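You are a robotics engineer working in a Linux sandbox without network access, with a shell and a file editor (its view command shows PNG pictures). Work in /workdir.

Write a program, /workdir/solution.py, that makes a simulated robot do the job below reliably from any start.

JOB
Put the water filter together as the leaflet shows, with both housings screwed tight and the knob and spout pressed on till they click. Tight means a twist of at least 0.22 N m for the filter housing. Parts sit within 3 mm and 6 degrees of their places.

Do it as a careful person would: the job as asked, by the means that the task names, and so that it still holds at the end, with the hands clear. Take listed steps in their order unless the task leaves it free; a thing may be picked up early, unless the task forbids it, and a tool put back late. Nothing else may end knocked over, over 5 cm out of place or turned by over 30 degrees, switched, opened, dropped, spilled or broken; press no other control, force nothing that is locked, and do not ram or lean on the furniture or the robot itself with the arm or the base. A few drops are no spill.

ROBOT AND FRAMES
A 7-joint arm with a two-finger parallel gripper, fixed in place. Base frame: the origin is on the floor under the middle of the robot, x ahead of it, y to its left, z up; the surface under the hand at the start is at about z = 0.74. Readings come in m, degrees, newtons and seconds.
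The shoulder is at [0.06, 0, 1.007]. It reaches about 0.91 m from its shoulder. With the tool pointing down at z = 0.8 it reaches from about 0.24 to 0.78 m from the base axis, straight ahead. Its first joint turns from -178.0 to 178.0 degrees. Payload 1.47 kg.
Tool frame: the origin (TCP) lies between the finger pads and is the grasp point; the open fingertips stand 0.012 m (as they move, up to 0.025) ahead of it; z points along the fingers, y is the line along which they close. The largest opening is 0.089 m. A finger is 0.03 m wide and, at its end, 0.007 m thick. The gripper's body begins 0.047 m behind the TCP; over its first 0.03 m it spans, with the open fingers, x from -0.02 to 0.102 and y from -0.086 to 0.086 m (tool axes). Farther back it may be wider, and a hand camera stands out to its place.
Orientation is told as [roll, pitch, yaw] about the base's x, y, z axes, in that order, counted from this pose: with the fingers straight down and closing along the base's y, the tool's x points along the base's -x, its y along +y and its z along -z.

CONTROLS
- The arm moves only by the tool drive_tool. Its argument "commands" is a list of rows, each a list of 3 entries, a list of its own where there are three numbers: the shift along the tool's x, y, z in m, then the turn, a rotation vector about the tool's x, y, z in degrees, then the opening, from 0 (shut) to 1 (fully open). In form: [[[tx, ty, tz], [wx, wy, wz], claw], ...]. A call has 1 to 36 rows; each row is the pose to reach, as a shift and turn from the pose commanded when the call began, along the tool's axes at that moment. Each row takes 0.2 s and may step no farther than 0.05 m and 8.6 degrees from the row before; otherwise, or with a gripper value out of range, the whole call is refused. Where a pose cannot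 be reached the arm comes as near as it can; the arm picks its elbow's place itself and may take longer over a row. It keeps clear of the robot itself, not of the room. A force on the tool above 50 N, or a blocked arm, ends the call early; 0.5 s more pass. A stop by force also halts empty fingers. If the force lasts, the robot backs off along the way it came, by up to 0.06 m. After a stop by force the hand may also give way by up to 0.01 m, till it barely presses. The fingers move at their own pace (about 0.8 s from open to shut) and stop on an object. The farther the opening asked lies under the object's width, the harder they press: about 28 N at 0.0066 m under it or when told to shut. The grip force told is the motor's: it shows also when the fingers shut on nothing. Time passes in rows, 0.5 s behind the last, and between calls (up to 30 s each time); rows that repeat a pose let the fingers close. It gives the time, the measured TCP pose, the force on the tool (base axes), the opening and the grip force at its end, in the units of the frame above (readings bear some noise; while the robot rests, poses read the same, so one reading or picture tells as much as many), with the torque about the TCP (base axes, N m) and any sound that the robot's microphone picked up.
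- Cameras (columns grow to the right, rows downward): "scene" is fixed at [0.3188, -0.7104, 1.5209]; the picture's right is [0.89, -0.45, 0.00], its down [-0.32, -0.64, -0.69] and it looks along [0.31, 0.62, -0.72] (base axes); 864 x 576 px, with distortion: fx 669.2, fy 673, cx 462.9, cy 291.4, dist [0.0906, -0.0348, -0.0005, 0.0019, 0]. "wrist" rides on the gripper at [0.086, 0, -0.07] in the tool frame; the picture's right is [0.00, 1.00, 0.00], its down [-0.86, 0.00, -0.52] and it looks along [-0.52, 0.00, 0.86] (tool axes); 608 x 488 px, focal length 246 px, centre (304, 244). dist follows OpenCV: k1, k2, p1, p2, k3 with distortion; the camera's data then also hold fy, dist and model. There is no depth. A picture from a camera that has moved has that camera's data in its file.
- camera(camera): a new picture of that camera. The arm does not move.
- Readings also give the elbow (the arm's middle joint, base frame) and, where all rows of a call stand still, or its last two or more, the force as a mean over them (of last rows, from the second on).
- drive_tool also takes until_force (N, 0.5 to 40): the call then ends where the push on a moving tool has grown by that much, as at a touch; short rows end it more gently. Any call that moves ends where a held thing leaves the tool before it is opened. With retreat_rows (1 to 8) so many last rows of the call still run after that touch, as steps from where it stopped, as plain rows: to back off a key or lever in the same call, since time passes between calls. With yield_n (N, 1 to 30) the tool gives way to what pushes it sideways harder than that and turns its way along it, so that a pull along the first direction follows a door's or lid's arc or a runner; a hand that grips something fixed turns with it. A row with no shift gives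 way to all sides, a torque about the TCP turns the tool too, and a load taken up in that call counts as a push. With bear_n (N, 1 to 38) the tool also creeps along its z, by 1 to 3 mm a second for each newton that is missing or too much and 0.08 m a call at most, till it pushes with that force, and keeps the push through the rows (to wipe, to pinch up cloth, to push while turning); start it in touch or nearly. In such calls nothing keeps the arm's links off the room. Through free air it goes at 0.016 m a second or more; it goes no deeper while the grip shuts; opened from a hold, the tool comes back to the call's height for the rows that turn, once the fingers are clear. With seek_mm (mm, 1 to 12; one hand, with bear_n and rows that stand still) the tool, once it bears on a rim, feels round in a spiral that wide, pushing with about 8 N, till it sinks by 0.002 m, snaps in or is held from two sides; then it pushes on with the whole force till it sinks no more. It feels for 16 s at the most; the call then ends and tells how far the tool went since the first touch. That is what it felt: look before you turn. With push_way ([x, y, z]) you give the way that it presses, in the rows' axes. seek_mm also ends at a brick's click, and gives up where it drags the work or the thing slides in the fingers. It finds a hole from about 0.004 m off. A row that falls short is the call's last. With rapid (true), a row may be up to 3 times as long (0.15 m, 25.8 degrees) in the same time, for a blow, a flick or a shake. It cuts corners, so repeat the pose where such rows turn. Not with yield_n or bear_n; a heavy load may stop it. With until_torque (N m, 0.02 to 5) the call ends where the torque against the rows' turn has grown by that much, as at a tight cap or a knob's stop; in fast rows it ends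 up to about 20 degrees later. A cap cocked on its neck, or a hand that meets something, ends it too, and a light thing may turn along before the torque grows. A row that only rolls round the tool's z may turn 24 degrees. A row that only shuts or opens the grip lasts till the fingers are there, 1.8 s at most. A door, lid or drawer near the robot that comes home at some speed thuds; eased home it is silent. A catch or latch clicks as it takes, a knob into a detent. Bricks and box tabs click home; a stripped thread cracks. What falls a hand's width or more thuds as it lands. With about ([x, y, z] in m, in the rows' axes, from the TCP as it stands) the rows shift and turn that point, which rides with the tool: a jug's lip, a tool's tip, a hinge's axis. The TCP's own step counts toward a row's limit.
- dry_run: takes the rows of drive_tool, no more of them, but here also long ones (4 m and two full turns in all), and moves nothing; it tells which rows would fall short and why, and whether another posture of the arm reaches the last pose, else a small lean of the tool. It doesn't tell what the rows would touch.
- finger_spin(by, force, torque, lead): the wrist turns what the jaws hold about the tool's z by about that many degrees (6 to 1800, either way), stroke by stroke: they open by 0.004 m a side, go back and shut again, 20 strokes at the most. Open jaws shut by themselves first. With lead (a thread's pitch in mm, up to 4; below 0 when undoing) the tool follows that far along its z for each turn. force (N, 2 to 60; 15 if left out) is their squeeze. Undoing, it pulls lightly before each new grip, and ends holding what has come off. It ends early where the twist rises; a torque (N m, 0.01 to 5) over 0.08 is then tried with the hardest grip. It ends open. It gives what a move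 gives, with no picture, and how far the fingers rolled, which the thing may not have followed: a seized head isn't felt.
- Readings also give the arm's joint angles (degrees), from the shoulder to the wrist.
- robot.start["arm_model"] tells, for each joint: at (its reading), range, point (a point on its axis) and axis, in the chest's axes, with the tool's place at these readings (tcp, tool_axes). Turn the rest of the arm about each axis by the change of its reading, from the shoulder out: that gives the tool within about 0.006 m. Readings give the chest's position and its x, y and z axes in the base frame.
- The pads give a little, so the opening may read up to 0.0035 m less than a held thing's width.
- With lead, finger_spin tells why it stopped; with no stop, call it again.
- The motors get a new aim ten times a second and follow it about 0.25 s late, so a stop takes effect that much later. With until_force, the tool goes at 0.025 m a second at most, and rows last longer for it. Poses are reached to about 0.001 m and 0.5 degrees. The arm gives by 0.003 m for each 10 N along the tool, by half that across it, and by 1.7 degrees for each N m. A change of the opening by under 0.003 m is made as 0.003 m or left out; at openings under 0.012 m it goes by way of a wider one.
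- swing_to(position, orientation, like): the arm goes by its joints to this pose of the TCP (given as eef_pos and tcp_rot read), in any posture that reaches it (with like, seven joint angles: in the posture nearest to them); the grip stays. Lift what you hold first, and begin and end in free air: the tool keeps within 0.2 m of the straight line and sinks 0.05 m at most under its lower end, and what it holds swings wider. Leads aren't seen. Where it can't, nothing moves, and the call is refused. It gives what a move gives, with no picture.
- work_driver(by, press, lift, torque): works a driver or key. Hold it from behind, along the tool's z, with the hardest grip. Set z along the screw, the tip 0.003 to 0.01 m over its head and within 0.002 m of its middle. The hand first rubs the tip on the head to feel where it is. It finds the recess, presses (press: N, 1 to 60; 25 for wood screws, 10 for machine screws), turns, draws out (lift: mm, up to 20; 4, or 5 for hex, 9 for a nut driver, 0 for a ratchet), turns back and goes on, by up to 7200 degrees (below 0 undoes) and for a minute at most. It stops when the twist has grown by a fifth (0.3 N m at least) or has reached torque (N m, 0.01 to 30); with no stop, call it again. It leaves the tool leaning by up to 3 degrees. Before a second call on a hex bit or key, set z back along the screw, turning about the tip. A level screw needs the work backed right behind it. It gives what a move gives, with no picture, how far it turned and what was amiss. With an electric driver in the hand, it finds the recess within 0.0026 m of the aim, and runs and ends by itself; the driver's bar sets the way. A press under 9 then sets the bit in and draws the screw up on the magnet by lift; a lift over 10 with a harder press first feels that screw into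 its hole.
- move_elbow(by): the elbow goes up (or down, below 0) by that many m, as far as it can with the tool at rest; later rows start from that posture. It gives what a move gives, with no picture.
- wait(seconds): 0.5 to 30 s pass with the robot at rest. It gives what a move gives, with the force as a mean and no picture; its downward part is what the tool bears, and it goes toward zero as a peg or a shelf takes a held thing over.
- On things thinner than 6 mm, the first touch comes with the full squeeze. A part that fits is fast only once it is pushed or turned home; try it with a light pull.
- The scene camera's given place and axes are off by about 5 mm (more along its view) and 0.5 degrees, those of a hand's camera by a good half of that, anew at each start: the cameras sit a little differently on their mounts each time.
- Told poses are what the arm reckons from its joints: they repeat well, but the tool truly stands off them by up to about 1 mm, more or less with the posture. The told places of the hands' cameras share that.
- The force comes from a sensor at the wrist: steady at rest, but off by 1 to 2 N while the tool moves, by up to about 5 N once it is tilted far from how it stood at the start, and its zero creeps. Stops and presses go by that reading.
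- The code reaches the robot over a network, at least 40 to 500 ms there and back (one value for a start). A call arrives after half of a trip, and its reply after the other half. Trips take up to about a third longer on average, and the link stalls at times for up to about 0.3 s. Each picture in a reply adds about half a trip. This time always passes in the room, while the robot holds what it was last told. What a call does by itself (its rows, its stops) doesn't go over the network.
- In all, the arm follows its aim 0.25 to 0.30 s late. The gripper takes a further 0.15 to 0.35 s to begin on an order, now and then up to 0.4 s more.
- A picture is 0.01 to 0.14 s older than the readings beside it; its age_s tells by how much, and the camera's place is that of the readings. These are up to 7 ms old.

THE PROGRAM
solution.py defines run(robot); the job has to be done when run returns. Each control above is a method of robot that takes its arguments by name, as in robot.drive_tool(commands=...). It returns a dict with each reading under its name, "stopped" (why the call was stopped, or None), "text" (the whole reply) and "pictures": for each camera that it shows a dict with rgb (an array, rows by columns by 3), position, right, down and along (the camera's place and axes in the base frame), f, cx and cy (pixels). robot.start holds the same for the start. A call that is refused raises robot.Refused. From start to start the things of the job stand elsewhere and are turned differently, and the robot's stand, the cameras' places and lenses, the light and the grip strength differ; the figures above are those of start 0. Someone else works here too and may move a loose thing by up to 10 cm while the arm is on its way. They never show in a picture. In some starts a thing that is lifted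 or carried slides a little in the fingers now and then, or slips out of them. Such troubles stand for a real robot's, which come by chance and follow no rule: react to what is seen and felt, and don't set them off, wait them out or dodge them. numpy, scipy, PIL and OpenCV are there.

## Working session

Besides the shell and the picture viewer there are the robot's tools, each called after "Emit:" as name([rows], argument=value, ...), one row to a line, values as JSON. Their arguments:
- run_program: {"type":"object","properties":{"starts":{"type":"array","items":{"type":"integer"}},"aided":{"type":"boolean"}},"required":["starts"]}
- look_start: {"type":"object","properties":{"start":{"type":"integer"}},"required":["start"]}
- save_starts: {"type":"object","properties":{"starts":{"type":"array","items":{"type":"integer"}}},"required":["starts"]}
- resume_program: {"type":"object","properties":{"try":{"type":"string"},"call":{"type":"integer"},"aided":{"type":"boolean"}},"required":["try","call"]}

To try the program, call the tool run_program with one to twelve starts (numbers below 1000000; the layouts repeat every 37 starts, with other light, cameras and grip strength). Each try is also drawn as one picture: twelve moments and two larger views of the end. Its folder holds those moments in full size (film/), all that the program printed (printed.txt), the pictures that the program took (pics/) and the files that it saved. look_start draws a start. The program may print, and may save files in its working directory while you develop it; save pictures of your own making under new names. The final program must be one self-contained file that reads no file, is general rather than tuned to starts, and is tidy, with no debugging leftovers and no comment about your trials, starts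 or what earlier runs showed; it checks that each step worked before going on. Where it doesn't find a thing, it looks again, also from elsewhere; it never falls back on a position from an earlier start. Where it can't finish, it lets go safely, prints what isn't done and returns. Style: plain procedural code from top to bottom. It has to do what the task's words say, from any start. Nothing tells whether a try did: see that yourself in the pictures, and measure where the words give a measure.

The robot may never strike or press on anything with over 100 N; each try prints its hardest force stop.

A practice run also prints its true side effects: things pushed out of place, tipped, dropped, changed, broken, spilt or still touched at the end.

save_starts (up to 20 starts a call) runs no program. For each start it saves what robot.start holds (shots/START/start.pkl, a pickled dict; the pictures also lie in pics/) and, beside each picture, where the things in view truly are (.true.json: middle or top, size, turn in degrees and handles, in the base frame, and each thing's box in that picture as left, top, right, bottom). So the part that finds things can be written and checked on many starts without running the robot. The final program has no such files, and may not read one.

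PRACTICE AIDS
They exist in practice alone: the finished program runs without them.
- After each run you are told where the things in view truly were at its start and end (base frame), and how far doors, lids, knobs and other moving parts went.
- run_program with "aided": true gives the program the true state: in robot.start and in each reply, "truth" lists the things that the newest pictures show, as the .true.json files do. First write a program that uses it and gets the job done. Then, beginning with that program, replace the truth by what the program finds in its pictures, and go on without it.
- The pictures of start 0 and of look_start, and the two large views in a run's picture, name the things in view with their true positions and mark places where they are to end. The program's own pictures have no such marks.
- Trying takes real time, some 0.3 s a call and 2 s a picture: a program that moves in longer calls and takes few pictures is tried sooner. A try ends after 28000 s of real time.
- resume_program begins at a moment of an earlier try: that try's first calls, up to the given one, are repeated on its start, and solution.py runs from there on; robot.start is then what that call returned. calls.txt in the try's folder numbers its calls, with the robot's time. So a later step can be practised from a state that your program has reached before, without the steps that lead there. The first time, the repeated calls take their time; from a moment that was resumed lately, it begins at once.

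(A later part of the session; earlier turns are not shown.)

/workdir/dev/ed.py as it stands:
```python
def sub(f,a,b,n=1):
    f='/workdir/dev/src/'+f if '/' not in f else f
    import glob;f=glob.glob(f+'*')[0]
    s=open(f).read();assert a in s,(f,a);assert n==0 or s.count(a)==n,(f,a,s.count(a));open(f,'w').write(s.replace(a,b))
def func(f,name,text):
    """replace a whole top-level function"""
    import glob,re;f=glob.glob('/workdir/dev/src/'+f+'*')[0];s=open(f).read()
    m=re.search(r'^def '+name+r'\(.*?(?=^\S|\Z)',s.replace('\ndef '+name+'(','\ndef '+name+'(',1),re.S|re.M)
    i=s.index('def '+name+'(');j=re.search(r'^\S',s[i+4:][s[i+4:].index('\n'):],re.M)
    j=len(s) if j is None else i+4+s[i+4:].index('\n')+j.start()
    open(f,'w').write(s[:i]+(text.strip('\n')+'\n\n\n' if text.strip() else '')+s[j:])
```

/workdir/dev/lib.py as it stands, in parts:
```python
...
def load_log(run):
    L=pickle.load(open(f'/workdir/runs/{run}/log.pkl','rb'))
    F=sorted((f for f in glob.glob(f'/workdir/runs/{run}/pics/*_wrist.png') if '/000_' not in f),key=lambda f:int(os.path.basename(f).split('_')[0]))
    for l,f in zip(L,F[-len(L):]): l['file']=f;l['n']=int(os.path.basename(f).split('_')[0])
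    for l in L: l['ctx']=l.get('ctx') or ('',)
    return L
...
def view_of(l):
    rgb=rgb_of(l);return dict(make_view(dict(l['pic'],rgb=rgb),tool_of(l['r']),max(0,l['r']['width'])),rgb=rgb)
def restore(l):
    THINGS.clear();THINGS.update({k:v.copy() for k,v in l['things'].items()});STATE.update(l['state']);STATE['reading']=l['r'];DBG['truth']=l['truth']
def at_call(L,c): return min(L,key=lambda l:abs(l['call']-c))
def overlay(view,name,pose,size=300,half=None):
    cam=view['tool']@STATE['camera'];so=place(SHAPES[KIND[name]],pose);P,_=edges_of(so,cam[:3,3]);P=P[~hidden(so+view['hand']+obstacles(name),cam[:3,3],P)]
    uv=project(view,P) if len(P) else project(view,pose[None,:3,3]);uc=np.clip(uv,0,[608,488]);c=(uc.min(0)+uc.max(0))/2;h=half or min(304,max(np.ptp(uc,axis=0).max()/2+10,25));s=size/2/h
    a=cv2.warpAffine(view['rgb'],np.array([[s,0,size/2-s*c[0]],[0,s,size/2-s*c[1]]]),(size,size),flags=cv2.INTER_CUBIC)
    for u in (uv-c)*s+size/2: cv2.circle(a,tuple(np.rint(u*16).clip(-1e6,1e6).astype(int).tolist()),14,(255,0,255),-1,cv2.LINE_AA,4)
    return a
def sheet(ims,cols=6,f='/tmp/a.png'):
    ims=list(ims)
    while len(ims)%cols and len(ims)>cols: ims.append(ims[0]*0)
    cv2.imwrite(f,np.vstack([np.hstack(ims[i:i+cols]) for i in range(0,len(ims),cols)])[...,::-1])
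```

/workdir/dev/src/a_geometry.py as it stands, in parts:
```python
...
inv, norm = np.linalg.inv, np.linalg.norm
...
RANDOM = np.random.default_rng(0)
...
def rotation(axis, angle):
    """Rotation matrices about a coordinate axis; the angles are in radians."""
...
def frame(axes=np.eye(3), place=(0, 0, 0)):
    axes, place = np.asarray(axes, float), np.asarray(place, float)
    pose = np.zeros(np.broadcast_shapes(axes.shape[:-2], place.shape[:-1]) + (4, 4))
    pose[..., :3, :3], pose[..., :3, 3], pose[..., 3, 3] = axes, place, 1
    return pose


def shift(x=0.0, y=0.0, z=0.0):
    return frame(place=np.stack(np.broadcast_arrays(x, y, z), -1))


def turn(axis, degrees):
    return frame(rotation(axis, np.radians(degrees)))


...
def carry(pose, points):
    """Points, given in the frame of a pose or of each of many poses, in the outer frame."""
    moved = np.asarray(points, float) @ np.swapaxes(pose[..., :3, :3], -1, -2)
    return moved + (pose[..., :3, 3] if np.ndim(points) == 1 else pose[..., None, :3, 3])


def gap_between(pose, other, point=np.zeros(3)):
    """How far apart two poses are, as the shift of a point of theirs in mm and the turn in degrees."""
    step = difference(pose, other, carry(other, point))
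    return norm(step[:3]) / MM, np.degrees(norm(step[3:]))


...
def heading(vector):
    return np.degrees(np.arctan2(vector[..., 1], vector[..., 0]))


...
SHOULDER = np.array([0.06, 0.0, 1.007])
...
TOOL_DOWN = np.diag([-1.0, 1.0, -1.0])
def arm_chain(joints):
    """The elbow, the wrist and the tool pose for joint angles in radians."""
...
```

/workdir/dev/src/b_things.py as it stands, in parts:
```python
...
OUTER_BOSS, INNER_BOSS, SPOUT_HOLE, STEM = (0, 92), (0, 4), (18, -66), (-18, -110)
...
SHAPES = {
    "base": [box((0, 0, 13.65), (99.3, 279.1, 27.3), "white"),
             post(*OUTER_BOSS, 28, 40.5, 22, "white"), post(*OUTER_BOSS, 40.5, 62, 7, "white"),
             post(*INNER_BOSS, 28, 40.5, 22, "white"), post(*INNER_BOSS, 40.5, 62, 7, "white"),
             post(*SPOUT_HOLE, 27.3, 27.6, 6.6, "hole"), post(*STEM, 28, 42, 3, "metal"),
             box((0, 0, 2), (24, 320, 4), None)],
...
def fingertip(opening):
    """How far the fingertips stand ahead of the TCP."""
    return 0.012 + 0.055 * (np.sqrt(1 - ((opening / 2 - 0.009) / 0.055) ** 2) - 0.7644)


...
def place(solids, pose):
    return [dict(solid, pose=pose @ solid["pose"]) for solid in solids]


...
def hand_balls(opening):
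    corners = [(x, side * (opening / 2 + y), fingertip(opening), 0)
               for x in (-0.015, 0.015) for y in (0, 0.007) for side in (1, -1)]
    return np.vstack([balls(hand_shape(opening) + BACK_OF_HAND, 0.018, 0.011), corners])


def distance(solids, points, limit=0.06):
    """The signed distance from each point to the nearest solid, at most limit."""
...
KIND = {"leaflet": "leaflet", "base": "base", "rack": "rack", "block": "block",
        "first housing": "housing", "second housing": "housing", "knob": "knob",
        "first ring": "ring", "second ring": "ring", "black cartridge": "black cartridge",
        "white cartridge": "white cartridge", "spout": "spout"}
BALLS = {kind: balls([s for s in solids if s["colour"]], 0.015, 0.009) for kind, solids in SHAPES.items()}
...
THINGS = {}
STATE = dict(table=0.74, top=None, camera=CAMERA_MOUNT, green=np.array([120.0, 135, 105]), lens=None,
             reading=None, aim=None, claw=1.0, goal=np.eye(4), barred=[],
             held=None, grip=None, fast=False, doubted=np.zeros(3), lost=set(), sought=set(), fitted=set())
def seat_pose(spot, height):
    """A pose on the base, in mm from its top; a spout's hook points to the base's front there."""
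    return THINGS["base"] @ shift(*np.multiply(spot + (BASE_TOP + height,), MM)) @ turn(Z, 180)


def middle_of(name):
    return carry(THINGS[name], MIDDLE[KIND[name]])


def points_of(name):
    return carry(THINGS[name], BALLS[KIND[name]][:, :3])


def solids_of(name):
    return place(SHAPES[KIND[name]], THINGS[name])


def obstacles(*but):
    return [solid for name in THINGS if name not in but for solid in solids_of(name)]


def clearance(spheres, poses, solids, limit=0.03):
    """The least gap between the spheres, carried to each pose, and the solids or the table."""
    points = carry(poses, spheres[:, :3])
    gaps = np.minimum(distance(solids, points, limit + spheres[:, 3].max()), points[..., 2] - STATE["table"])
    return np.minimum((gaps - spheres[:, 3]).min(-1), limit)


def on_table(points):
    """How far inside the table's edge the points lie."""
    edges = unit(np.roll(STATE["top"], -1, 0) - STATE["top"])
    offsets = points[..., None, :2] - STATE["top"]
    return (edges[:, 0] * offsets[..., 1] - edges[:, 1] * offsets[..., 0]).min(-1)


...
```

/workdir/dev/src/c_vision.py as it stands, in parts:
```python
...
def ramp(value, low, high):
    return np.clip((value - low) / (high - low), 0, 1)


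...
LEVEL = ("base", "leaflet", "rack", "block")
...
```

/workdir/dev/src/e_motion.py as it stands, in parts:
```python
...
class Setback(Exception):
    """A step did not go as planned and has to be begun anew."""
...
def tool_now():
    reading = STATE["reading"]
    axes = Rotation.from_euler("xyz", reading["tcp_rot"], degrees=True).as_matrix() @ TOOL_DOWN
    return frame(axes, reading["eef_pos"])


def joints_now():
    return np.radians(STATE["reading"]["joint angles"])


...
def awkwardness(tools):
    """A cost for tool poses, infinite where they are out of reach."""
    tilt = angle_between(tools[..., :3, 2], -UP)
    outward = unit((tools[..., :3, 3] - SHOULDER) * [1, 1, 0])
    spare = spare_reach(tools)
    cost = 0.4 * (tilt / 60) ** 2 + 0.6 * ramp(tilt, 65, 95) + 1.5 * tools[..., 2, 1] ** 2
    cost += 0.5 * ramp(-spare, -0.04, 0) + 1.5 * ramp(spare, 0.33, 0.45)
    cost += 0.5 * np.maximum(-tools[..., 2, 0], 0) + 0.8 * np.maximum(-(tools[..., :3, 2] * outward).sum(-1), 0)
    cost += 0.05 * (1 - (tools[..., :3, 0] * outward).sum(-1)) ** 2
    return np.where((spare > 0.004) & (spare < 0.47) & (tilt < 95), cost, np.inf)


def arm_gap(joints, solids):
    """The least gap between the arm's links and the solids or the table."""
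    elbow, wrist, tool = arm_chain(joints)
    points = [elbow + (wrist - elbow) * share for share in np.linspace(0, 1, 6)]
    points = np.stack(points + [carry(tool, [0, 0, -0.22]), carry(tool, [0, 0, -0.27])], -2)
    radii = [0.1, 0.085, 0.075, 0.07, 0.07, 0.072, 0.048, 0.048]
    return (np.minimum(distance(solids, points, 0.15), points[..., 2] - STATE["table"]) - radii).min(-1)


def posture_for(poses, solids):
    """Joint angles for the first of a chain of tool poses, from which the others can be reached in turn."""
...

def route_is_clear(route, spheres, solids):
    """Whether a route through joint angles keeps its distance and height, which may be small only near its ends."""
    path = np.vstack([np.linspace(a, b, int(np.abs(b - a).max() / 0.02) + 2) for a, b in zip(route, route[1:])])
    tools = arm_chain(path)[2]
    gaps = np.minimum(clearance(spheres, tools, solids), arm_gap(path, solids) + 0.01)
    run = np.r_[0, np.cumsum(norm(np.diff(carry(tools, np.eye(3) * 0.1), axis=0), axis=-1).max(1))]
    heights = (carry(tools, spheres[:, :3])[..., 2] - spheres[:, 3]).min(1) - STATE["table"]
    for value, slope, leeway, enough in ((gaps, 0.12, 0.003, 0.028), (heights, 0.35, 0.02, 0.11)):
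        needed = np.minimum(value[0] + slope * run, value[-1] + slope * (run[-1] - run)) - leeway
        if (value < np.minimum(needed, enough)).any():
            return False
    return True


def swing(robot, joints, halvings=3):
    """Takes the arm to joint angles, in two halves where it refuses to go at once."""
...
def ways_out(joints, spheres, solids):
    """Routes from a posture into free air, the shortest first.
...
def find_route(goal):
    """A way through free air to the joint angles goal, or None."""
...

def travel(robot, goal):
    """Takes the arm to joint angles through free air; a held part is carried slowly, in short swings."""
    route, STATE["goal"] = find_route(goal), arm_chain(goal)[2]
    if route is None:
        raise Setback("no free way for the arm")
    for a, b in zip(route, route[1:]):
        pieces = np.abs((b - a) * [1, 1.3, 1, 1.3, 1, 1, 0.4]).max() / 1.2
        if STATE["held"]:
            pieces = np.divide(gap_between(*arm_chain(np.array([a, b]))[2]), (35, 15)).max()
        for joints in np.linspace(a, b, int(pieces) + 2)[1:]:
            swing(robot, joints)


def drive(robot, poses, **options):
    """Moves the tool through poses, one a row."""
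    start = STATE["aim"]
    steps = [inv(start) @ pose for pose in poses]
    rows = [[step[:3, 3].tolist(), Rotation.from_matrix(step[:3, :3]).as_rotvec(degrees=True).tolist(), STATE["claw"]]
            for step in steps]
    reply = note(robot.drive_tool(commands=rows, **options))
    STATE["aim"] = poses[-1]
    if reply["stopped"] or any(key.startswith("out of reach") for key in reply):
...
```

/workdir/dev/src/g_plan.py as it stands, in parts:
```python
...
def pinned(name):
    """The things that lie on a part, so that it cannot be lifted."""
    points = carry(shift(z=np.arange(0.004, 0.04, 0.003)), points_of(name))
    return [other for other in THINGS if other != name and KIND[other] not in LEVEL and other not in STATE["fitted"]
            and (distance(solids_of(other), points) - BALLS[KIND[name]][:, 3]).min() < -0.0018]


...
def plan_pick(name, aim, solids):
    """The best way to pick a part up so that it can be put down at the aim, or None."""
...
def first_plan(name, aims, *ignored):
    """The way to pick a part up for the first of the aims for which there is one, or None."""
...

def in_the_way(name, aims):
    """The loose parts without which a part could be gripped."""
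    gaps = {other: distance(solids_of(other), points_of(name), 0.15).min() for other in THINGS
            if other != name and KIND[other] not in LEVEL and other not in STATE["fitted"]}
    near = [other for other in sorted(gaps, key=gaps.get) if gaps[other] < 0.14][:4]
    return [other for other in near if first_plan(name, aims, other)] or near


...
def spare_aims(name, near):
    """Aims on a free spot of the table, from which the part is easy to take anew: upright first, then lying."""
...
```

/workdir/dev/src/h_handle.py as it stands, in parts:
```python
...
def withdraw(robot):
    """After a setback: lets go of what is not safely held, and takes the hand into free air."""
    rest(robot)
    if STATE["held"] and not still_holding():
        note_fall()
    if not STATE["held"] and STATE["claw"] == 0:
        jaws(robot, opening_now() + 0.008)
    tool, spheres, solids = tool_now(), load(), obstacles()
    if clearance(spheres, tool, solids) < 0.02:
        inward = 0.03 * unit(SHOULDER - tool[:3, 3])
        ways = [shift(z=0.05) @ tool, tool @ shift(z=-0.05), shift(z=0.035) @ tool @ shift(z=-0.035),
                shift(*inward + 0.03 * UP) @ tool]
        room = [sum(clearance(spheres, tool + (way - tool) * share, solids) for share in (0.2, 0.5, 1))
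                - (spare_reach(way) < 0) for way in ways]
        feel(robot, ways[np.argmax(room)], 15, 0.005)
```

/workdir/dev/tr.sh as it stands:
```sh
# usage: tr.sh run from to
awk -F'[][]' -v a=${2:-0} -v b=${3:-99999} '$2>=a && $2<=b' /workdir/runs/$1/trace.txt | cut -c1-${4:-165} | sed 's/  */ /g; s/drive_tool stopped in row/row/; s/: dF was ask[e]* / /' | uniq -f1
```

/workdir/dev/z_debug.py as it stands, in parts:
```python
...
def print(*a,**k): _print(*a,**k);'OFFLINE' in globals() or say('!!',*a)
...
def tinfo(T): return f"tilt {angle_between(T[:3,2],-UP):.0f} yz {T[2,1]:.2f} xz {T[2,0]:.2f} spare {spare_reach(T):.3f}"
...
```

View /tmp/a.png

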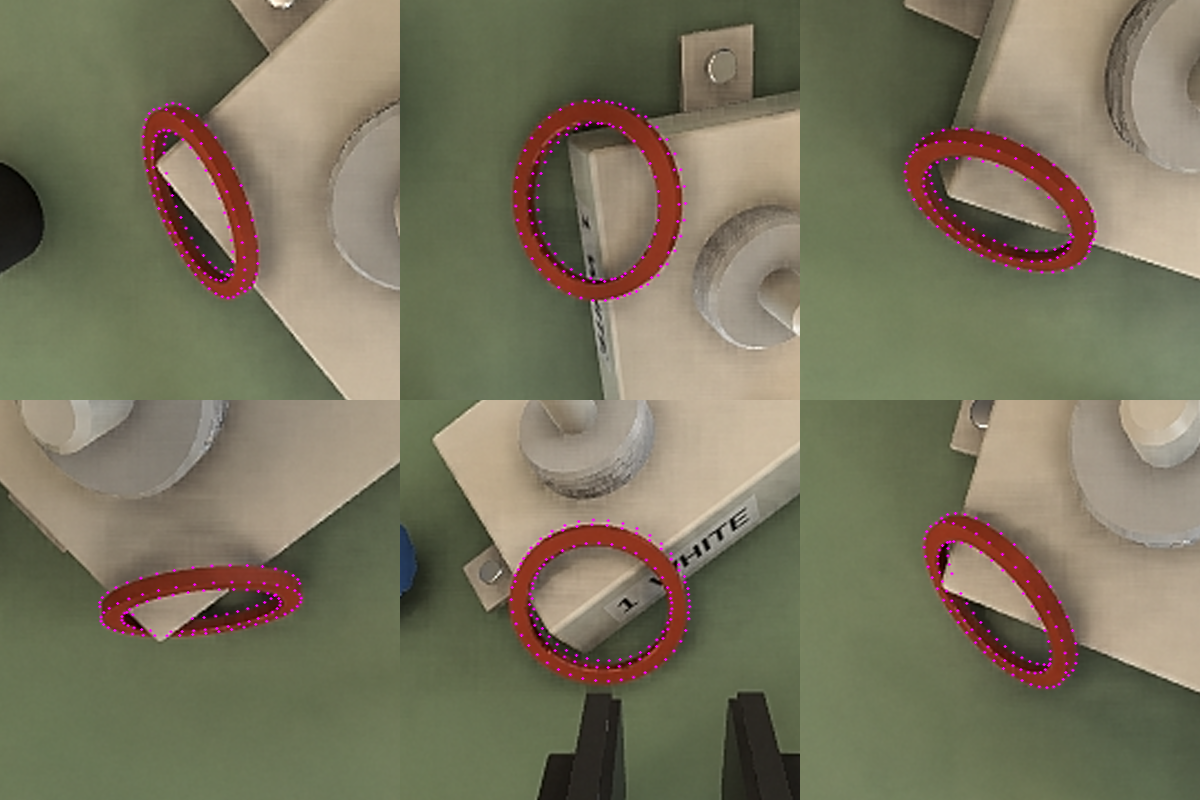

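```bash
cd /workdir && cp -r dev/src /tmp/src_029 && cat /tmp/t20.py | head -40; ls dev shots | head -80
```

```text
exec(open('/workdir/dev/lib.py').read())
import collections
R=collections.defaultdict(list)
for run in sorted(os.listdir('runs')):
    if run[:3] not in('019','024'): continue
    L=load_log(run)
    for a,b in zip(L,L[1:]):
        if a['ctx'][0]=='check_hold' and b['ctx'][0]=='check_hold' and a['state']['held'] and b['state']['held']:
            restore(a);STATE['barred']=[];n,h=STATE['held']
            t0=time.time();r=find_route(np.radians(b['r']['joint angles']));dt=time.time()-t0
            if r is None: print('none');continue
            path=np.vstack([np.linspace(p,q,30) for p,q in zip(r,r[1:])]);P=carry(arm_chain(path)[2]@h,MIDDLE[KIND[n]])
            L_=norm(np.diff(P,axis=0),axis=1).sum()
            R[KIND[n].split()[-1]].append((len(r),P[:,2].max()-0.74,L_,norm(P[-1]-P[0]),sum(np.abs(q-p).max() for p,q in zip(r,r[1:])),on_table(P).min(),norm((P-SHOULDER)[:,:2],axis=1).max(),dt))
for k,v in R.items():
    print(k);print(np.round(np.array(v),2)[np.argsort([-x[1] for x in v])][:9]);print('median',np.median(v,0))
dev:
base0.py
build.sh
ed.py
ex1.py
ex2.py
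ex3.py
ex4.py
ex5.py
ex6.py
kin.py
lib.py
meas.py
mk.py
mont.py
show.py
src
t_close.py
t_coarse.py
t_hold.py
t_slide.py
tr.sh
z_debug.py

shots:
0
1
10
11
12
13
14
15
16
17
18
19
2
20
21
22
23
24
25
26
27
28
29
3
30
31
32
33
34
35
36
4
5
6
7
8
9
```

```bash
cd /workdir && cat > /tmp/e1.py <<'E'
exec(open('/workdir/dev/ed.py').read())
func('e_','arm_gap','''
def arm_gap(joints, solids):
    """The least gap between the arm's links and the solids or the table; the wrist bulges to one side."""
    elbow, wrist, tool = arm_chain(joints)
    bulge = wrist + 0.05 * (tool[..., :3, :3] @ rotation(Z, -joints[..., 6]))[..., 1]
    points = [elbow + (wrist - elbow) * share for share in np.linspace(0, 1, 6)]
    points = np.stack(points + [bulge, carry(tool, [0, 0, -0.22]), carry(tool, [0, 0, -0.27])], -2)
    radii = [0.1, 0.085, 0.075, 0.07, 0.07, 0.072, 0.06, 0.048, 0.048]
    return (np.minimum(distance(solids, points, 0.15), points[..., 2] - STATE["table"]) - radii).min(-1)
''')
sub('e_','''    cost += 0.5 * ramp(-spare, -0.04, 0) + 1.5 * ramp(spare, 0.33, 0.45)
''','''    cost += 0.5 * ramp(-spare, -0.04, 0) + 1.5 * ramp(spare, 0.33, 0.45)
    cost += 0.8 * ramp(tilt, 50, 80) * ramp(spare, 0.2, 0.32)
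''')
func('e_','route_is_clear','''
def fine_steps(route):
    return np.vstack([np.linspace(a, b, int(np.abs(b - a).max() / 0.02) + 2) for a, b in zip(route, route[1:])])


def route_is_clear(route, spheres, solids):
    """Whether a route through joint angles keeps its distance and height, which may be small only near its ends."""
    path = fine_steps(route)
    tools = arm_chain(path)[2]
    gaps = np.minimum(clearance(spheres, tools, solids), arm_gap(path, solids) + 0.01)
    run = np.r_[0, np.cumsum(norm(np.diff(carry(tools, np.eye(3) * 0.1), axis=0), axis=-1).max(1))]
    heights = (carry(tools, spheres[:, :3])[..., 2] - spheres[:, 3]).min(1) - STATE["table"]
    for value, slope, leeway, least, enough in ((gaps, 0.12, 0.003, 0.012, 0.028), (heights, 0.35, 0.02, 0.11, 0.11)):
        first, last = np.minimum(value[[0, -1]] - leeway, least)
        if (value < np.minimum(np.minimum(first + slope * run, last + slope * (run[-1] - run)), enough)).any():
            return False
    return True
''')
func('e_','travel','''
def travel(robot, goal):
    """Takes the arm to joint angles through free air; a held part is carried at a slow and even pace."""
    route, STATE["goal"] = find_route(goal), arm_chain(goal)[2]
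    if route is None:
        raise Setback("no free way for the arm")
    if STATE["held"]:
        path = fine_steps(route)
        tools = arm_chain(path)[2]
        effort = np.cumsum([0] + [np.divide(gap_between(a, b), (28, 6)).max() for a, b in zip(tools, tools[1:])])
        rows = path[np.searchsorted(effort, np.linspace(0, effort[-1], int(effort[-1]) + 2)[1:])]
        for part in np.array_split(rows, len(rows) // 14 + 1):
            drive(robot, arm_chain(part)[2])
            if np.abs(joints_now() - part[-1]).max() > 0.15:
                swing(robot, part[-1])
    else:
        for a, b in zip(route, route[1:]):
            pieces = np.abs((b - a) * [1, 1.3, 1, 1.3, 1, 1, 0.4]).max() / 1.2
            for joints in np.linspace(a, b, int(pieces) + 2)[1:]:
                swing(robot, joints)
''')
sub('h_','''    if clearance(spheres, tool, solids) < 0.02:''','''    if clearance(spheres, tool, solids) < 0.02 or len(ways_out(joints_now(), spheres, solids)) == 1:''')
E
python3 /tmp/e1.py && python3 /tmp/t33.py | head -14; cat > /tmp/t41.py <<'E'
exec(open('/workdir/dev/lib.py').read())
for run,cs in (('029_start15',(791,825)),('029_start22',(778,790,796))):
    L=load_log(run)
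    for c in cs:
        l=at_call(L,c);restore(l);print(run,c,arm_gap(joints_now(),[]))
E
python3 /tmp/t41.py; cat dev/t_close.py | head -30; ls shots/0 shots/0/pics
```

```text
029_start15 791 [-76.  85.  58. 143. -28. -55. -69.] [0.06 0.38 0.92] 0.105
029_start15 825 [ 67.  79. -54. 142.  28. -62.  60.] [-0.02  0.51 -0.86] 0.095
029_start22 778 [-78.  91.  59. 146. -36. -26. -75.] [-0.06  0.3   0.95] 0.107
029_start22 790 [-45.  87.  58. 145. -17. -85. -70.] [0.07 0.37 0.93] 0.101
029_start22 796 [-45.  87.  56. 144. -19. -86. -69.] [0.05 0.38 0.92] 0.095
029_start16 327 [ 27.  16.  -1. 149.  12. -56.  -3.] [-0.24  0.97  0.05] 0.22
[ 18.  39.   9. 152.  12. -81.  -4.] [0.2689 0.1139 0.8535] [-0.2307  0.971   0.0626]
gap 0.028899749740958214 0.04067753866402664
[1, 2, 2, 2, 2, 3, 2, 3, 3]
[ 18.  39.   9. 152.  12. -81.  -4.]
[ 18.  33.   9. 152.  12. -81.  -4.]
[ 18.  25.   9. 152.  12. -81.  -4.]
[ 18.  13.   9. 152.  12. -81.  -4.]
[ 19.  18.   9. 159.  14. -67.  -4.]
029_start15 791 -0.001275237642378857
029_start15 825 0.02252737837549619
029_start22 778 3.632755472549043e-07
029_start22 790 -0.004498521559466118
029_start22 796 -0.010414458780521108
exec(open('/workdir/dev/lib.py').read())
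ims=[]
for run in sys.argv[2:]:
    L=load_log(run);restore(L[-1]);print(run)
    for n in list(KIND)[2:]:
        ls=[l for l in L if l.get('for')==n]
        if not ls or sys.argv[1] not in n and sys.argv[1]!='-': continue
        V=[view_of(l) for l in ls];DBG['truth']=sum([l['truth'] for l in ls],[]);t0=time.time()
        ok=locate(n,V,middle_of(n),0.15);T=THINGS[n];t1=time.time()-t0
        F,met=fit(n,V,T,(6,6,4,6,6,10));sc=agreement(n,V,[evidence(n,v) for v in V],T)[0]
        pairs=[measure(n,V[:i]+V[i+1:],T)[0] for i in range(len(V))]
        print(f'  {ok} {t1:.1f}s met {met:.2f} sc {sc:.2f}',describe(n,T),'free',np.round(difference(F,T,middle_of(n))*[1e3,1e3,1e3,57,57,57],1),'pairs',np.round([1e3*norm(carry(p,MIDDLE[KIND[n]])-middle_of(n)) for p in pairs],1))
        ims+=[overlay(v,n,T) for v in V[:2]]
sheet(ims[:24])
shots/0:
pics
start.pkl

shots/0/pics:
000_scene.json
000_scene.png
000_scene.true.json
000_wrist.json
000_wrist.png
000_wrist.true.json
```

```bash
cd /workdir && cat > /tmp/e2.py <<'E'
exec(open('/workdir/dev/ed.py').read())
func('g_','in_the_way','''
def loose(*but):
    return [name for name in THINGS if KIND[name] not in LEVEL and name not in {*but} | STATE["fitted"]]


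def in_the_way(name, aims):
    """The loose parts without which a part could be gripped."""
    gaps = {other: distance(solids_of(other), points_of(name), 0.15).min() for other in loose(name)}
    near = [other for other in sorted(gaps, key=gaps.get) if gaps[other] < 0.14][:4]
    if not near or not first_plan(name, aims, *near):
        return []
    return [other for other in near if first_plan(name, aims, other)] or near


def hemmed_in(name):
    """Whether the hand could not get at a part once both housings stand on the base."""
    solids = obstacles(*loose())
    for boss in (OUTER_BOSS, INNER_BOSS):
        solids += place(SHAPES["housing"], seat_pose(boss, 3.5))
    return not any(plan_pick(name, aim, solids) for aim in spare_aims(name, middle_of(name)))


def plan_shoves(name, count=4000):
    """Straight paths of the shut hand that push a part a little way towards free room, the best first."""
    points, hand, solids = points_of(name), hand_balls(0), obstacles(name)
    ways = rotation(Z, RANDOM.uniform(0, 2 * np.pi, count))[:, :, 0]
    spots = RANDOM.choice(points, count) - ways * RANDOM.uniform(0.01, 0.04, (count, 1))
    spots[:, 2] = np.maximum(spots[:, 2] - 0.003, STATE["table"] + 0.003)
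    tools = (frame(place=spots) @ turn(Z, heading(points[0] - SHOULDER) + RANDOM.uniform(-80, 80, count))
             @ turn(Y, RANDOM.choice([0, 0, -20, -40, -55], count)) @ turn(Z, RANDOM.choice([0, 90, 180, 270], count))
             @ frame(TOOL_DOWN) @ shift(z=-fingertip(0)))
    slides = frame(place=ways[:, None] * np.linspace(0, 0.075, 6)[:, None])
    paths, ends = slides @ tools[:, None], middle_of(name) + 0.06 * ways
    cost = awkwardness(paths).max(1) + 15 * (spots[:, 2] - points[:, 2].min())
    cost += 40 * np.abs(np.cross(middle_of(name) - spots, ways)[:, 2])
    cost += 15 * np.abs(norm((ends - SHOULDER)[:, :2], axis=1) - 0.5) - 30 * distance(solids, ends)
    for test in (lambda i: clearance(hand, tools[i], solids_of(name) + solids) > 0.0025,
                 lambda i: clearance(hand, tools[i] @ shift(z=-0.02), solids_of(name) + solids) > 0.0025,
                 lambda i: distance(solids_of(name), carry(paths[i, 1], hand[:, :3])).min(-1) < 0.001,
                 lambda i: distance(solids, carry(slides[i], points)).min((1, 2)) > distance(solids, points).min() - 0.002,
                 lambda i: clearance(hand, paths[i], solids).min(1) > 0.0025):
        alive = np.flatnonzero(np.isfinite(cost) & (on_table(ends) > 0.06))
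        cost[np.setdiff1d(np.arange(count), alive[test(alive)])] = np.inf
    return paths[np.argsort(cost)[:np.isfinite(cost).sum()]]
''')
sub('g_','''    return [other for other in THINGS if other != name and KIND[other] not in LEVEL and other not in STATE["fitted"]
            and (distance(solids_of(other), points) - BALLS[KIND[name]][:, 3]).min() < -0.0018]''','''    return [other for other in loose(name)
            if (distance(solids_of(other), points) - BALLS[KIND[name]][:, 3]).min() < -0.0018]''')
E
python3 /tmp/e2.py; cat > /tmp/t42.py <<'E'
exec(open('/workdir/dev/lib.py').read())
for run,c,n in (('029_start19',182,'second ring'),('029_start20',99999,'spout')):
    L=load_log(run);l=at_call(L,c);restore(l);t0=time.time();P=plan_shoves(n);print(run,len(P),time.time()-t0,middle_of(n),THINGS['base'][:3,3])
    for p in P[:6]: print('  ',carry(p[0],[0,0,fingertip(0)]),round(heading(p[-1][:3,3]-p[0][:3,3])),tinfo(p[0]),posture_for([p[0]@shift(z=-0.04),p[0],p[-1]],obstacles()) is not None)
seen=set()
for run in sorted(os.listdir('runs'))[::-1]:
    s=run.split('start')[1]
    if s in seen or run[:3] not in('019','024','029','018','015'): continue
    try: L=load_log(run);l=[l for l in L if l['ctx'][0]=='inspect'][0]
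    except Exception: continue
    seen.add(s);restore(l);STATE['barred']=[];STATE['fitted']=set();t0=time.time()
    print(run,[(n,np.round(carry(inv(THINGS['base']),middle_of(n))[:2],2).tolist()) for n in ("first housing", "second housing", "knob", "spout") if n in THINGS and hemmed_in(n)],round(time.time()-t0))
E
python3 /tmp/t42.py
```

```text
029_start19 8 0.2322826385498047 [0.5375 0.1739 0.7623] [0.5891 0.0505 0.7399]
   [0.5812 0.1856 0.771 ] -175 tilt 0 yz 0.00 xz 0.00 spare 0.168 True
   [0.5886 0.188  0.7739] -157 tilt 0 yz 0.00 xz 0.00 spare 0.160 True
   [0.5874 0.19   0.7739] -153 tilt 0 yz 0.00 xz 0.00 spare 0.161 True
   [0.5911 0.1834 0.7752] -155 tilt 0 yz 0.00 xz 0.00 spare 0.160 True
   [0.5198 0.128  0.7494] 94 tilt 0 yz 0.00 xz 0.00 spare 0.246 True
   [0.5463 0.1295 0.7727] 88 tilt 0 yz 0.00 xz 0.00 spare 0.218 True
029_start20 0 0.20056533813476562 [ 0.637  -0.4114  0.7506] [ 0.5234 -0.4523  0.7405]
029_start8 [] 4
029_start23 [] 5
029_start22 [] 5
029_start20 [('spout', [0.05, 0.11])] 6
029_start19 [] 5
029_start17 [] 5
029_start16 [] 5
029_start15 [] 4
029_start14 [] 4
029_start12 [] 5
024_start9 [] 6
024_start7 [] 5
024_start4 [] 5
024_start13 [] 4
024_start11 [] 5
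024_start10 [] 5
019_start3 [] 5
019_start21 [] 4
019_start2 [] 6
019_start18 [] 4
019_start1 [] 4
019_start0 [] 5
018_start6 [] 5
```

```bash
cd /workdir && cat > /tmp/t43.py <<'E'
exec(open('/workdir/dev/lib.py').read())
L=load_log('029_start20');ims=[]
ls=[l for l in L if l['ctx']==('inspect','spout')];print([l['call'] for l in ls])
for l in ls[:3]:
    restore(l);v=view_of(l);ims.append(overlay(v,'spout',L[-1]['things']['spout'],size=400,half=200))
print(heading(THINGS['base'][:3,0]),carry(inv(THINGS['base']),middle_of('spout')),[t for t in ls[0]['truth'] if 'spout' in t['name']])
sheet(ims,3)
E
python3 /tmp/t43.py
```

```text
[558, 562, 568, 574, 581, 585, 594, 600, 607, 611, 617, 623, 630, 636, 643, 647, 653, 657, 663, 669, 676, 682, 688, 692, 698, 702, 708, 712, 718, 724, 731, 737]
-44.992545358152675 [0.0517 0.1089 0.0097] [{'name': 'spout', 'centre': [0.639, -0.416, 0.751], 'size': [0.028, 0.07, 0.157], 'yaw': 71.0, 'tilt': 94, 'foot_top_z': [0.729, 0.772]}]
```

View /tmp/a.png

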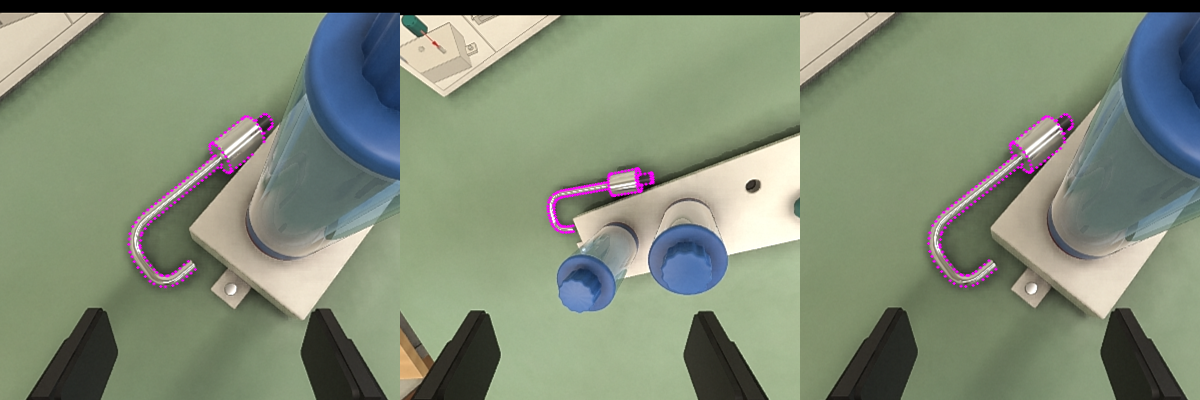

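```bash
cd /workdir && grep -n "knob" runs/029_start14/trace.txt | cut -c1-190; for r in 8 12 14 15 17 22 23; do echo == $r; grep -A60 "plan knob" runs/029_start$r/trace.txt | grep -E "plan knob|hold|lowered|is_at" | head -7 | cut -c1-150; done
```

```text
84:[493] inspect 0s knob at [ 0.3729 -0.1034  0.7495] tilt 0.0 err [-0.1  0.6 -0.5] true tilt 0 yaw 105.0
85:[493] plan knob seat=True 1s cost 1.48 w 0.030/0.046 lean 30 tcp [ 1.0206  0.     35.2678] tilt 30 yz -0.00 xz 0.50 spare 0.326
120:[645] !! the knob does not go in, and is taken anew
125:[687] inspect 1s knob at [0.4645 0.294  0.7495] tilt 0.0 err [-0.5  0.  -0.5] true tilt 0 yaw -153.0
126:[687] plan knob seat=True 1s cost 0.84 w 0.030/0.046 lean 0 tcp [ 0.      0.     33.1297] tilt 0 yz 0.00 xz -0.00 spare 0.223
133:[738] inspect 1s knob at [ 0.5719 -0.1097  0.7775] tilt 0.0 err [-0.1  0.3 -2.5] true tilt 0 yaw -148.0
138:[761] inspect 1s knob at [ 0.5716 -0.1095  0.7775] tilt 0.0 err [-0.4  0.5 -0.5] true tilt 0 yaw -148.0
140:[761] ===== knob True t=1219
== 8
[491] plan knob seat=True 1s cost 0.84 w 0.030/0.046 lean 0 tcp [ 0.      0.     33.1297] tilt 0 yz -0.00 xz -0.00 spare 0.159
[501] hold met 0.62/0.63 w 0.0299 d [-0.6  0.   0.7 -0.  -0.  -0. ]  err [0.3 0.3 0.2] true tilt 0 yaw 172.0
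[524] hold met 0.61/0.63 w 0.0299 d [ 0.   0.   0.1 -0.  -0.   0. ]  err [0.4 0.4 0.3] true tilt 0 yaw 167.0
[527] lowered True [-0.  -0.1 -0.5] F [-0.5, -1.0, 0.8]
[539]   is_at True [0.3 0.  0.1] 
[566]   is_at True [0.2 0.  0.1] 
[590] hold met 0.43/0.53 w 0.0086 d [-0.3 -0.   7.7  0.   0.  -0. ]  err [-0.9  0.9  0.5] true tilt 94 yaw 81.0
== 12
[511] plan knob seat=True 1s cost 0.84 w 0.030/0.046 lean 0 tcp [ 0.      0.     33.1297] tilt 0 yz 0.00 xz 0.00 spare 0.243
[521] hold met 0.65/0.65 w 0.03 d [-0.5  0.   0.1  0.  -0.   0. ]  err [-0.3 -0.6  0.4] true tilt 0 yaw -38.0
[544] hold met 0.66/0.66 w 0.03 d [-0.6  0.   0.1  0.  -0.   0. ]  err [-0.4 -0.   0.6] true tilt 0 yaw -42.0
[547] lowered True [-0.1 -0.2 -0.8] F [0.4, -0.2, 0.8]
[556]   is_at True [ 0.5 -0.   0. ] 
[583]   is_at True [ 0.1 -0.   0. ] 
[605] hold met 0.62/0.63 w 0.0281 d [-0.8  0.3 -0.7 -0.  -0.  -0. ]  err [-0.1  1.5 -0.4] true tilt 94 yaw 85.0
== 14
[493] plan knob seat=True 1s cost 1.48 w 0.030/0.046 lean 30 tcp [ 1.0206  0.     35.2678] tilt 30 yz -0.00 xz 0.50 spare 0.326
[504] hold met 0.68/0.70 w 0.0296 d [ 0.4  0.   0.3  0.  -0.   0. ]  err [-0.2 -0.4 -0.1] true tilt 0 yaw 105.0
[527] hold met 0.71/0.73 w 0.0296 d [-2.1  0.1  2.3  0.  -0.   0. ]  err [-0.1  0.5 -0.3] true tilt 0 yaw -154.0
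[645] lowered False [-0.3  0.2 34.5] F [0.4, 0.3, 0.0]
[673] hold met 0.69/0.73 w 0.0296 d [-2.   0.   1.7  0.  -0.   0. ]  err [-0.4 -0.  -1.8] true tilt 3 yaw -154.0
[677] lowered True [ 0.4 -0.2 -0.3] F [0.3, 0.1, 0.6]
[687] plan knob seat=True 1s cost 0.84 w 0.030/0.046 lean 0 tcp [ 0.      0.     33.1297] tilt 0 yz 0.00 xz -0.00 spare 0.223
== 15
[702] plan knob seat=True 1s cost 0.84 w 0.030/0.046 lean 0 tcp [ 0.      0.     33.1297] tilt 0 yz -0.00 xz -0.00 spare 0.304
[713] hold met 0.63/0.65 w 0.0289 d [-0.8  0.   1.1 -0.   0.   0. ]  err [-0.7 -0.3  0.3] true tilt 0 yaw 96.0
[754] plan knob seat=True 0s cost 2.18 w 0.030/0.046 lean 80 tcp [20.8087  0.     19.1691] tilt 10 yz 0.00 xz -0.17 spare 0.268
[764] hold met 0.68/0.68 w 0.0289 d [-0.2  0.1 -0.1  0.  -0.   0. ]  err [0.2 0.4 0.9] true tilt 90 yaw 115.0
[788] hold met 0.42/0.55 w 0.0289 d [-4.5  0.   1.7  0.  -0.   0. ] TAKEN [-4.5  0.   1.7  0.  -0.   0. ] err [ 0.4  0.4 -1. ] true tilt 2 yaw 30.0
[791] hold met 0.53/0.55 w 0.0289 d [-0.7  0.   0.5  0.  -0.   0. ]  err [ 0.3  0.8 -1.6] true tilt 2 yaw 30.0
[798] hold met 0.58/0.58 w 0.0289 d [ 0.1  0.  -0.4  0.  -0.   0. ]  err [ 0.9 -0.1 -1.3] true tilt 2 yaw 31.0
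== 17
[450] plan knob seat=True 1s cost 1.72 w 0.030/0.046 lean 10 tcp [ 3.6691  0.     30.5587] tilt 10 yz 0.00 xz -0.17 spare 0.310
[466] hold met 0.63/0.66 w 0.03 d [-0.8  0.   1.3  0.  -0.  -0. ]  err [ 0.9 -0.5 -0.3] true tilt 0 yaw -121.0
[470] hold met 0.66/0.67 w 0.03 d [-0.8  0.   1.2  0.  -0.  -0. ]  err [ 0.8 -0.6 -0.7] true tilt 0 yaw -121.0
[510] hold met 0.70/0.71 w 0.03 d [-0.6  0.   1.  -0.  -0.   0. ]  err [ 1.3 -0.6  0.2] true tilt 0 yaw -116.0
[517] lowered True [ 1.2  0.  -0.3] F [-0.1, -0.9, -0.1]
[527]   is_at True [0.5 0.1 0. ] 
[551]   is_at True [0.2 0.1 0. ] 
== 22
[524] plan knob seat=True 0s cost 0.84 w 0.030/0.046 lean 0 tcp [ 0.      0.     33.1297] tilt 0 yz 0.00 xz 0.00 spare 0.045
[535] hold met 0.66/0.66 w 0.0296 d [ 0.1  0.1  0.6  0.  -0.   0. ]  err [-0.6  0.2 -0.5] true tilt 0 yaw 135.0
[578] plan knob seat=True 0s None
[578] plan knob seat=False 0s None
[578] plan knob seat=False 1s cost 2.40 w 0.030/0.046 lean 120 tcp [15.2678  0.     -4.8149] tilt 60 yz 0.01 xz 0.87 spare 0.255
[590] hold met 0.54/0.61 w 0.0292 d [ 1.   0.  -1.4  0.   0.   0. ]  err [-0.1  0.6 -0.3] true tilt 180 yaw -89.0
[630] hold met 0.66/0.72 w 0.0292 d [ 0.3 -0.   0.5  0.  -0.   0. ]  err [ 0.1 -0.2 -0.1] true tilt 87 yaw -44.0
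== 23
[532] plan knob seat=True 0s cost 1.21 w 0.030/0.046 lean 10 tcp [-5.8019  0.     34.4247] tilt 10 yz -0.00 xz 0.17 spare 0.046
[544] hold met 0.63/0.64 w 0.0289 d [-1.3  0.   1.3  0.  -0.   0. ]  err [ 0.4 -0.4  1.2] true tilt 0 yaw 114.0
[569] hold met 0.67/0.68 w 0.0289 d [-1.6  0.   1.6 -0.  -0.  -0. ]  err [ 0.8 -0.2  0.8] true tilt 0 yaw 119.0
[572] lowered True [ 0.1 -0.1 -0.1] F [-0.1, 0.1, 0.4]
[584]   is_at True [0.4 0.1 0. ] 
[613]   is_at True [0.  0.1 0. ] 
[639] hold met 0.64/0.68 w 0.0279 d [-1.5 -0.   0.8 -0.  -0.   0. ]  err [-1.2  0.3  1.8] true tilt 94 yaw -149.0
```

```bash
cd /workdir && bash dev/tr.sh 029_start14 527 645 120; cat > /tmp/t44.py <<'E'
exec(open('/workdir/dev/lib.py').read())
L=load_log('029_start14');l=at_call(L,527);restore(l);print(np.round(l['r']['joint angles']),tinfo(tool_now()))
print([t for t in l['truth'] if 'knob' in t['name']],seat_pose(STEM,0)[:3,3],[t for t in L[-1]['truth'] if 'knob' in t['name']], carry(tool_now()@STATE['held'][1],[0,0,0.011]))
print([t for t in at_call(L,761)['truth'] if 'knob' in t['name']])
E
python3 /tmp/t44.py
```

```text
[527] hold met 0.71/0.73 w 0.0296 d [-2.1 0.1 2.3 0. -0. 0. ] err [-0.1 0.5 -0.3] true tilt 0 yaw -154.0
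[530] row 17 z=0.8138 F=[0.0, 0.0, 0.4] w=0.0296
[534] row 5 z=0.8139 F=[0.0, 0.2, 0.6] w=0.0296
[538] row 6 z=0.8144 F=[0.2, 0.1, 0.3] w=0.0296
[542] row 6 z=0.814 F=[0.1, -0.4, 0.6] w=0.0296
[546] row 6 z=0.8136 F=[0.7, 0.4, 0.3] w=0.0296
[550] row 5 z=0.814 F=[0.9, 1.6, 1.2] w=0.0296
[554] row 6 z=0.8134 F=[-0.6, 0.6, 0.6] w=0.0296
[558] row 4 z=0.8151 F=[0.0, 0.5, 0.4] w=0.0296
[562] row 6 z=0.8157 F=[0.0, 0.2, 0.8] w=0.0296
[566] row 6 z=0.815 F=[0.0, 0.3, 0.6] w=0.0296
[570] row 6 z=0.8147 F=[1.4, -0.9, 1.1] w=0.0296
[574] row 7 z=0.8142 F=[1.2, -0.8, 1.0] w=0.0296
[578] row 5 z=0.8158 F=[0.0, 0.2, 0.6] w=0.0296
[582] row 7 z=0.8143 F=[1.2, 1.6, 1.3] w=0.0296
[586] row 5 z=0.8144 F=[0.2, 0.4, 0.3] w=0.0296
[590] row 6 z=0.8154 F=[0.1, 0.3, 0.7] w=0.0296
[594] row 6 z=0.8142 F=[-0.2, 0.1, 0.4] w=0.0296
[598] row 5 z=0.8152 F=[0.2, -0.2, 0.4] w=0.0296
[602] row 7 z=0.8154 F=[0.4, 0.4, 0.8] w=0.0296
[606] row 6 z=0.8154 F=[-0.1, 0.2, 1.0] w=0.0296
[610] row 6 z=0.8154 F=[-0.1, 0.4, 1.6] w=0.0296
[614] row 5 z=0.8155 F=[0.0, -0.1, 0.8] w=0.0296
[618] row 6 z=0.8155 F=[0.1, 0.1, 1.2] w=0.0296
[622] row 6 z=0.8154 F=[0.1, 0.4, 1.0] w=0.0296
[626] row 6 z=0.8154 F=[0.4, 0.0, 0.7] w=0.0296
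[630] row 6 z=0.8155 F=[-0.1, 0.3, 0.9] w=0.0296
[634] row 7 z=0.8151 F=[0.0, 0.3, 0.8] w=0.0296
[638] row 6 z=0.815 F=[0.4, 0.3, 0.6] w=0.0296
[642] row 6 z=0.8149 F=[0.0, 0.1, 0.7] w=0.0296
[645] lowered False [-0.3 0.2 34.5] F [0.4, 0.3, 0.0]
[645] !! the knob does not go in, and is taken anew
[645] place seat=False 0s tilt 30 yz 0.00 xz 0.50 spare 0.259
[  7.  12. -22. 137. -47.   5.  62.] tilt 30 yz -0.00 xz 0.50 spare 0.308
[{'name': 'tap knob', 'centre': [0.572, -0.109, 0.816], 'size': [0.03, 0.03, 0.022], 'yaw': -154.0, 'tilt': 0, 'foot_top_z': [0.805, 0.827]}] [ 0.5719 -0.1095  0.7675] [{'name': 'tap knob', 'centre': [0.572, -0.11, 0.779], 'size': [0.03, 0.03, 0.022], 'yaw': -148.0, 'tilt': 0, 'foot_top_z': [0.768, 0.79]}] [ 0.5719 -0.1085  0.8157]
[{'name': 'tap knob', 'centre': [0.572, -0.11, 0.779], 'size': [0.03, 0.03, 0.022], 'yaw': -148.0, 'tilt': 0, 'foot_top_z': [0.768, 0.79]}]
```

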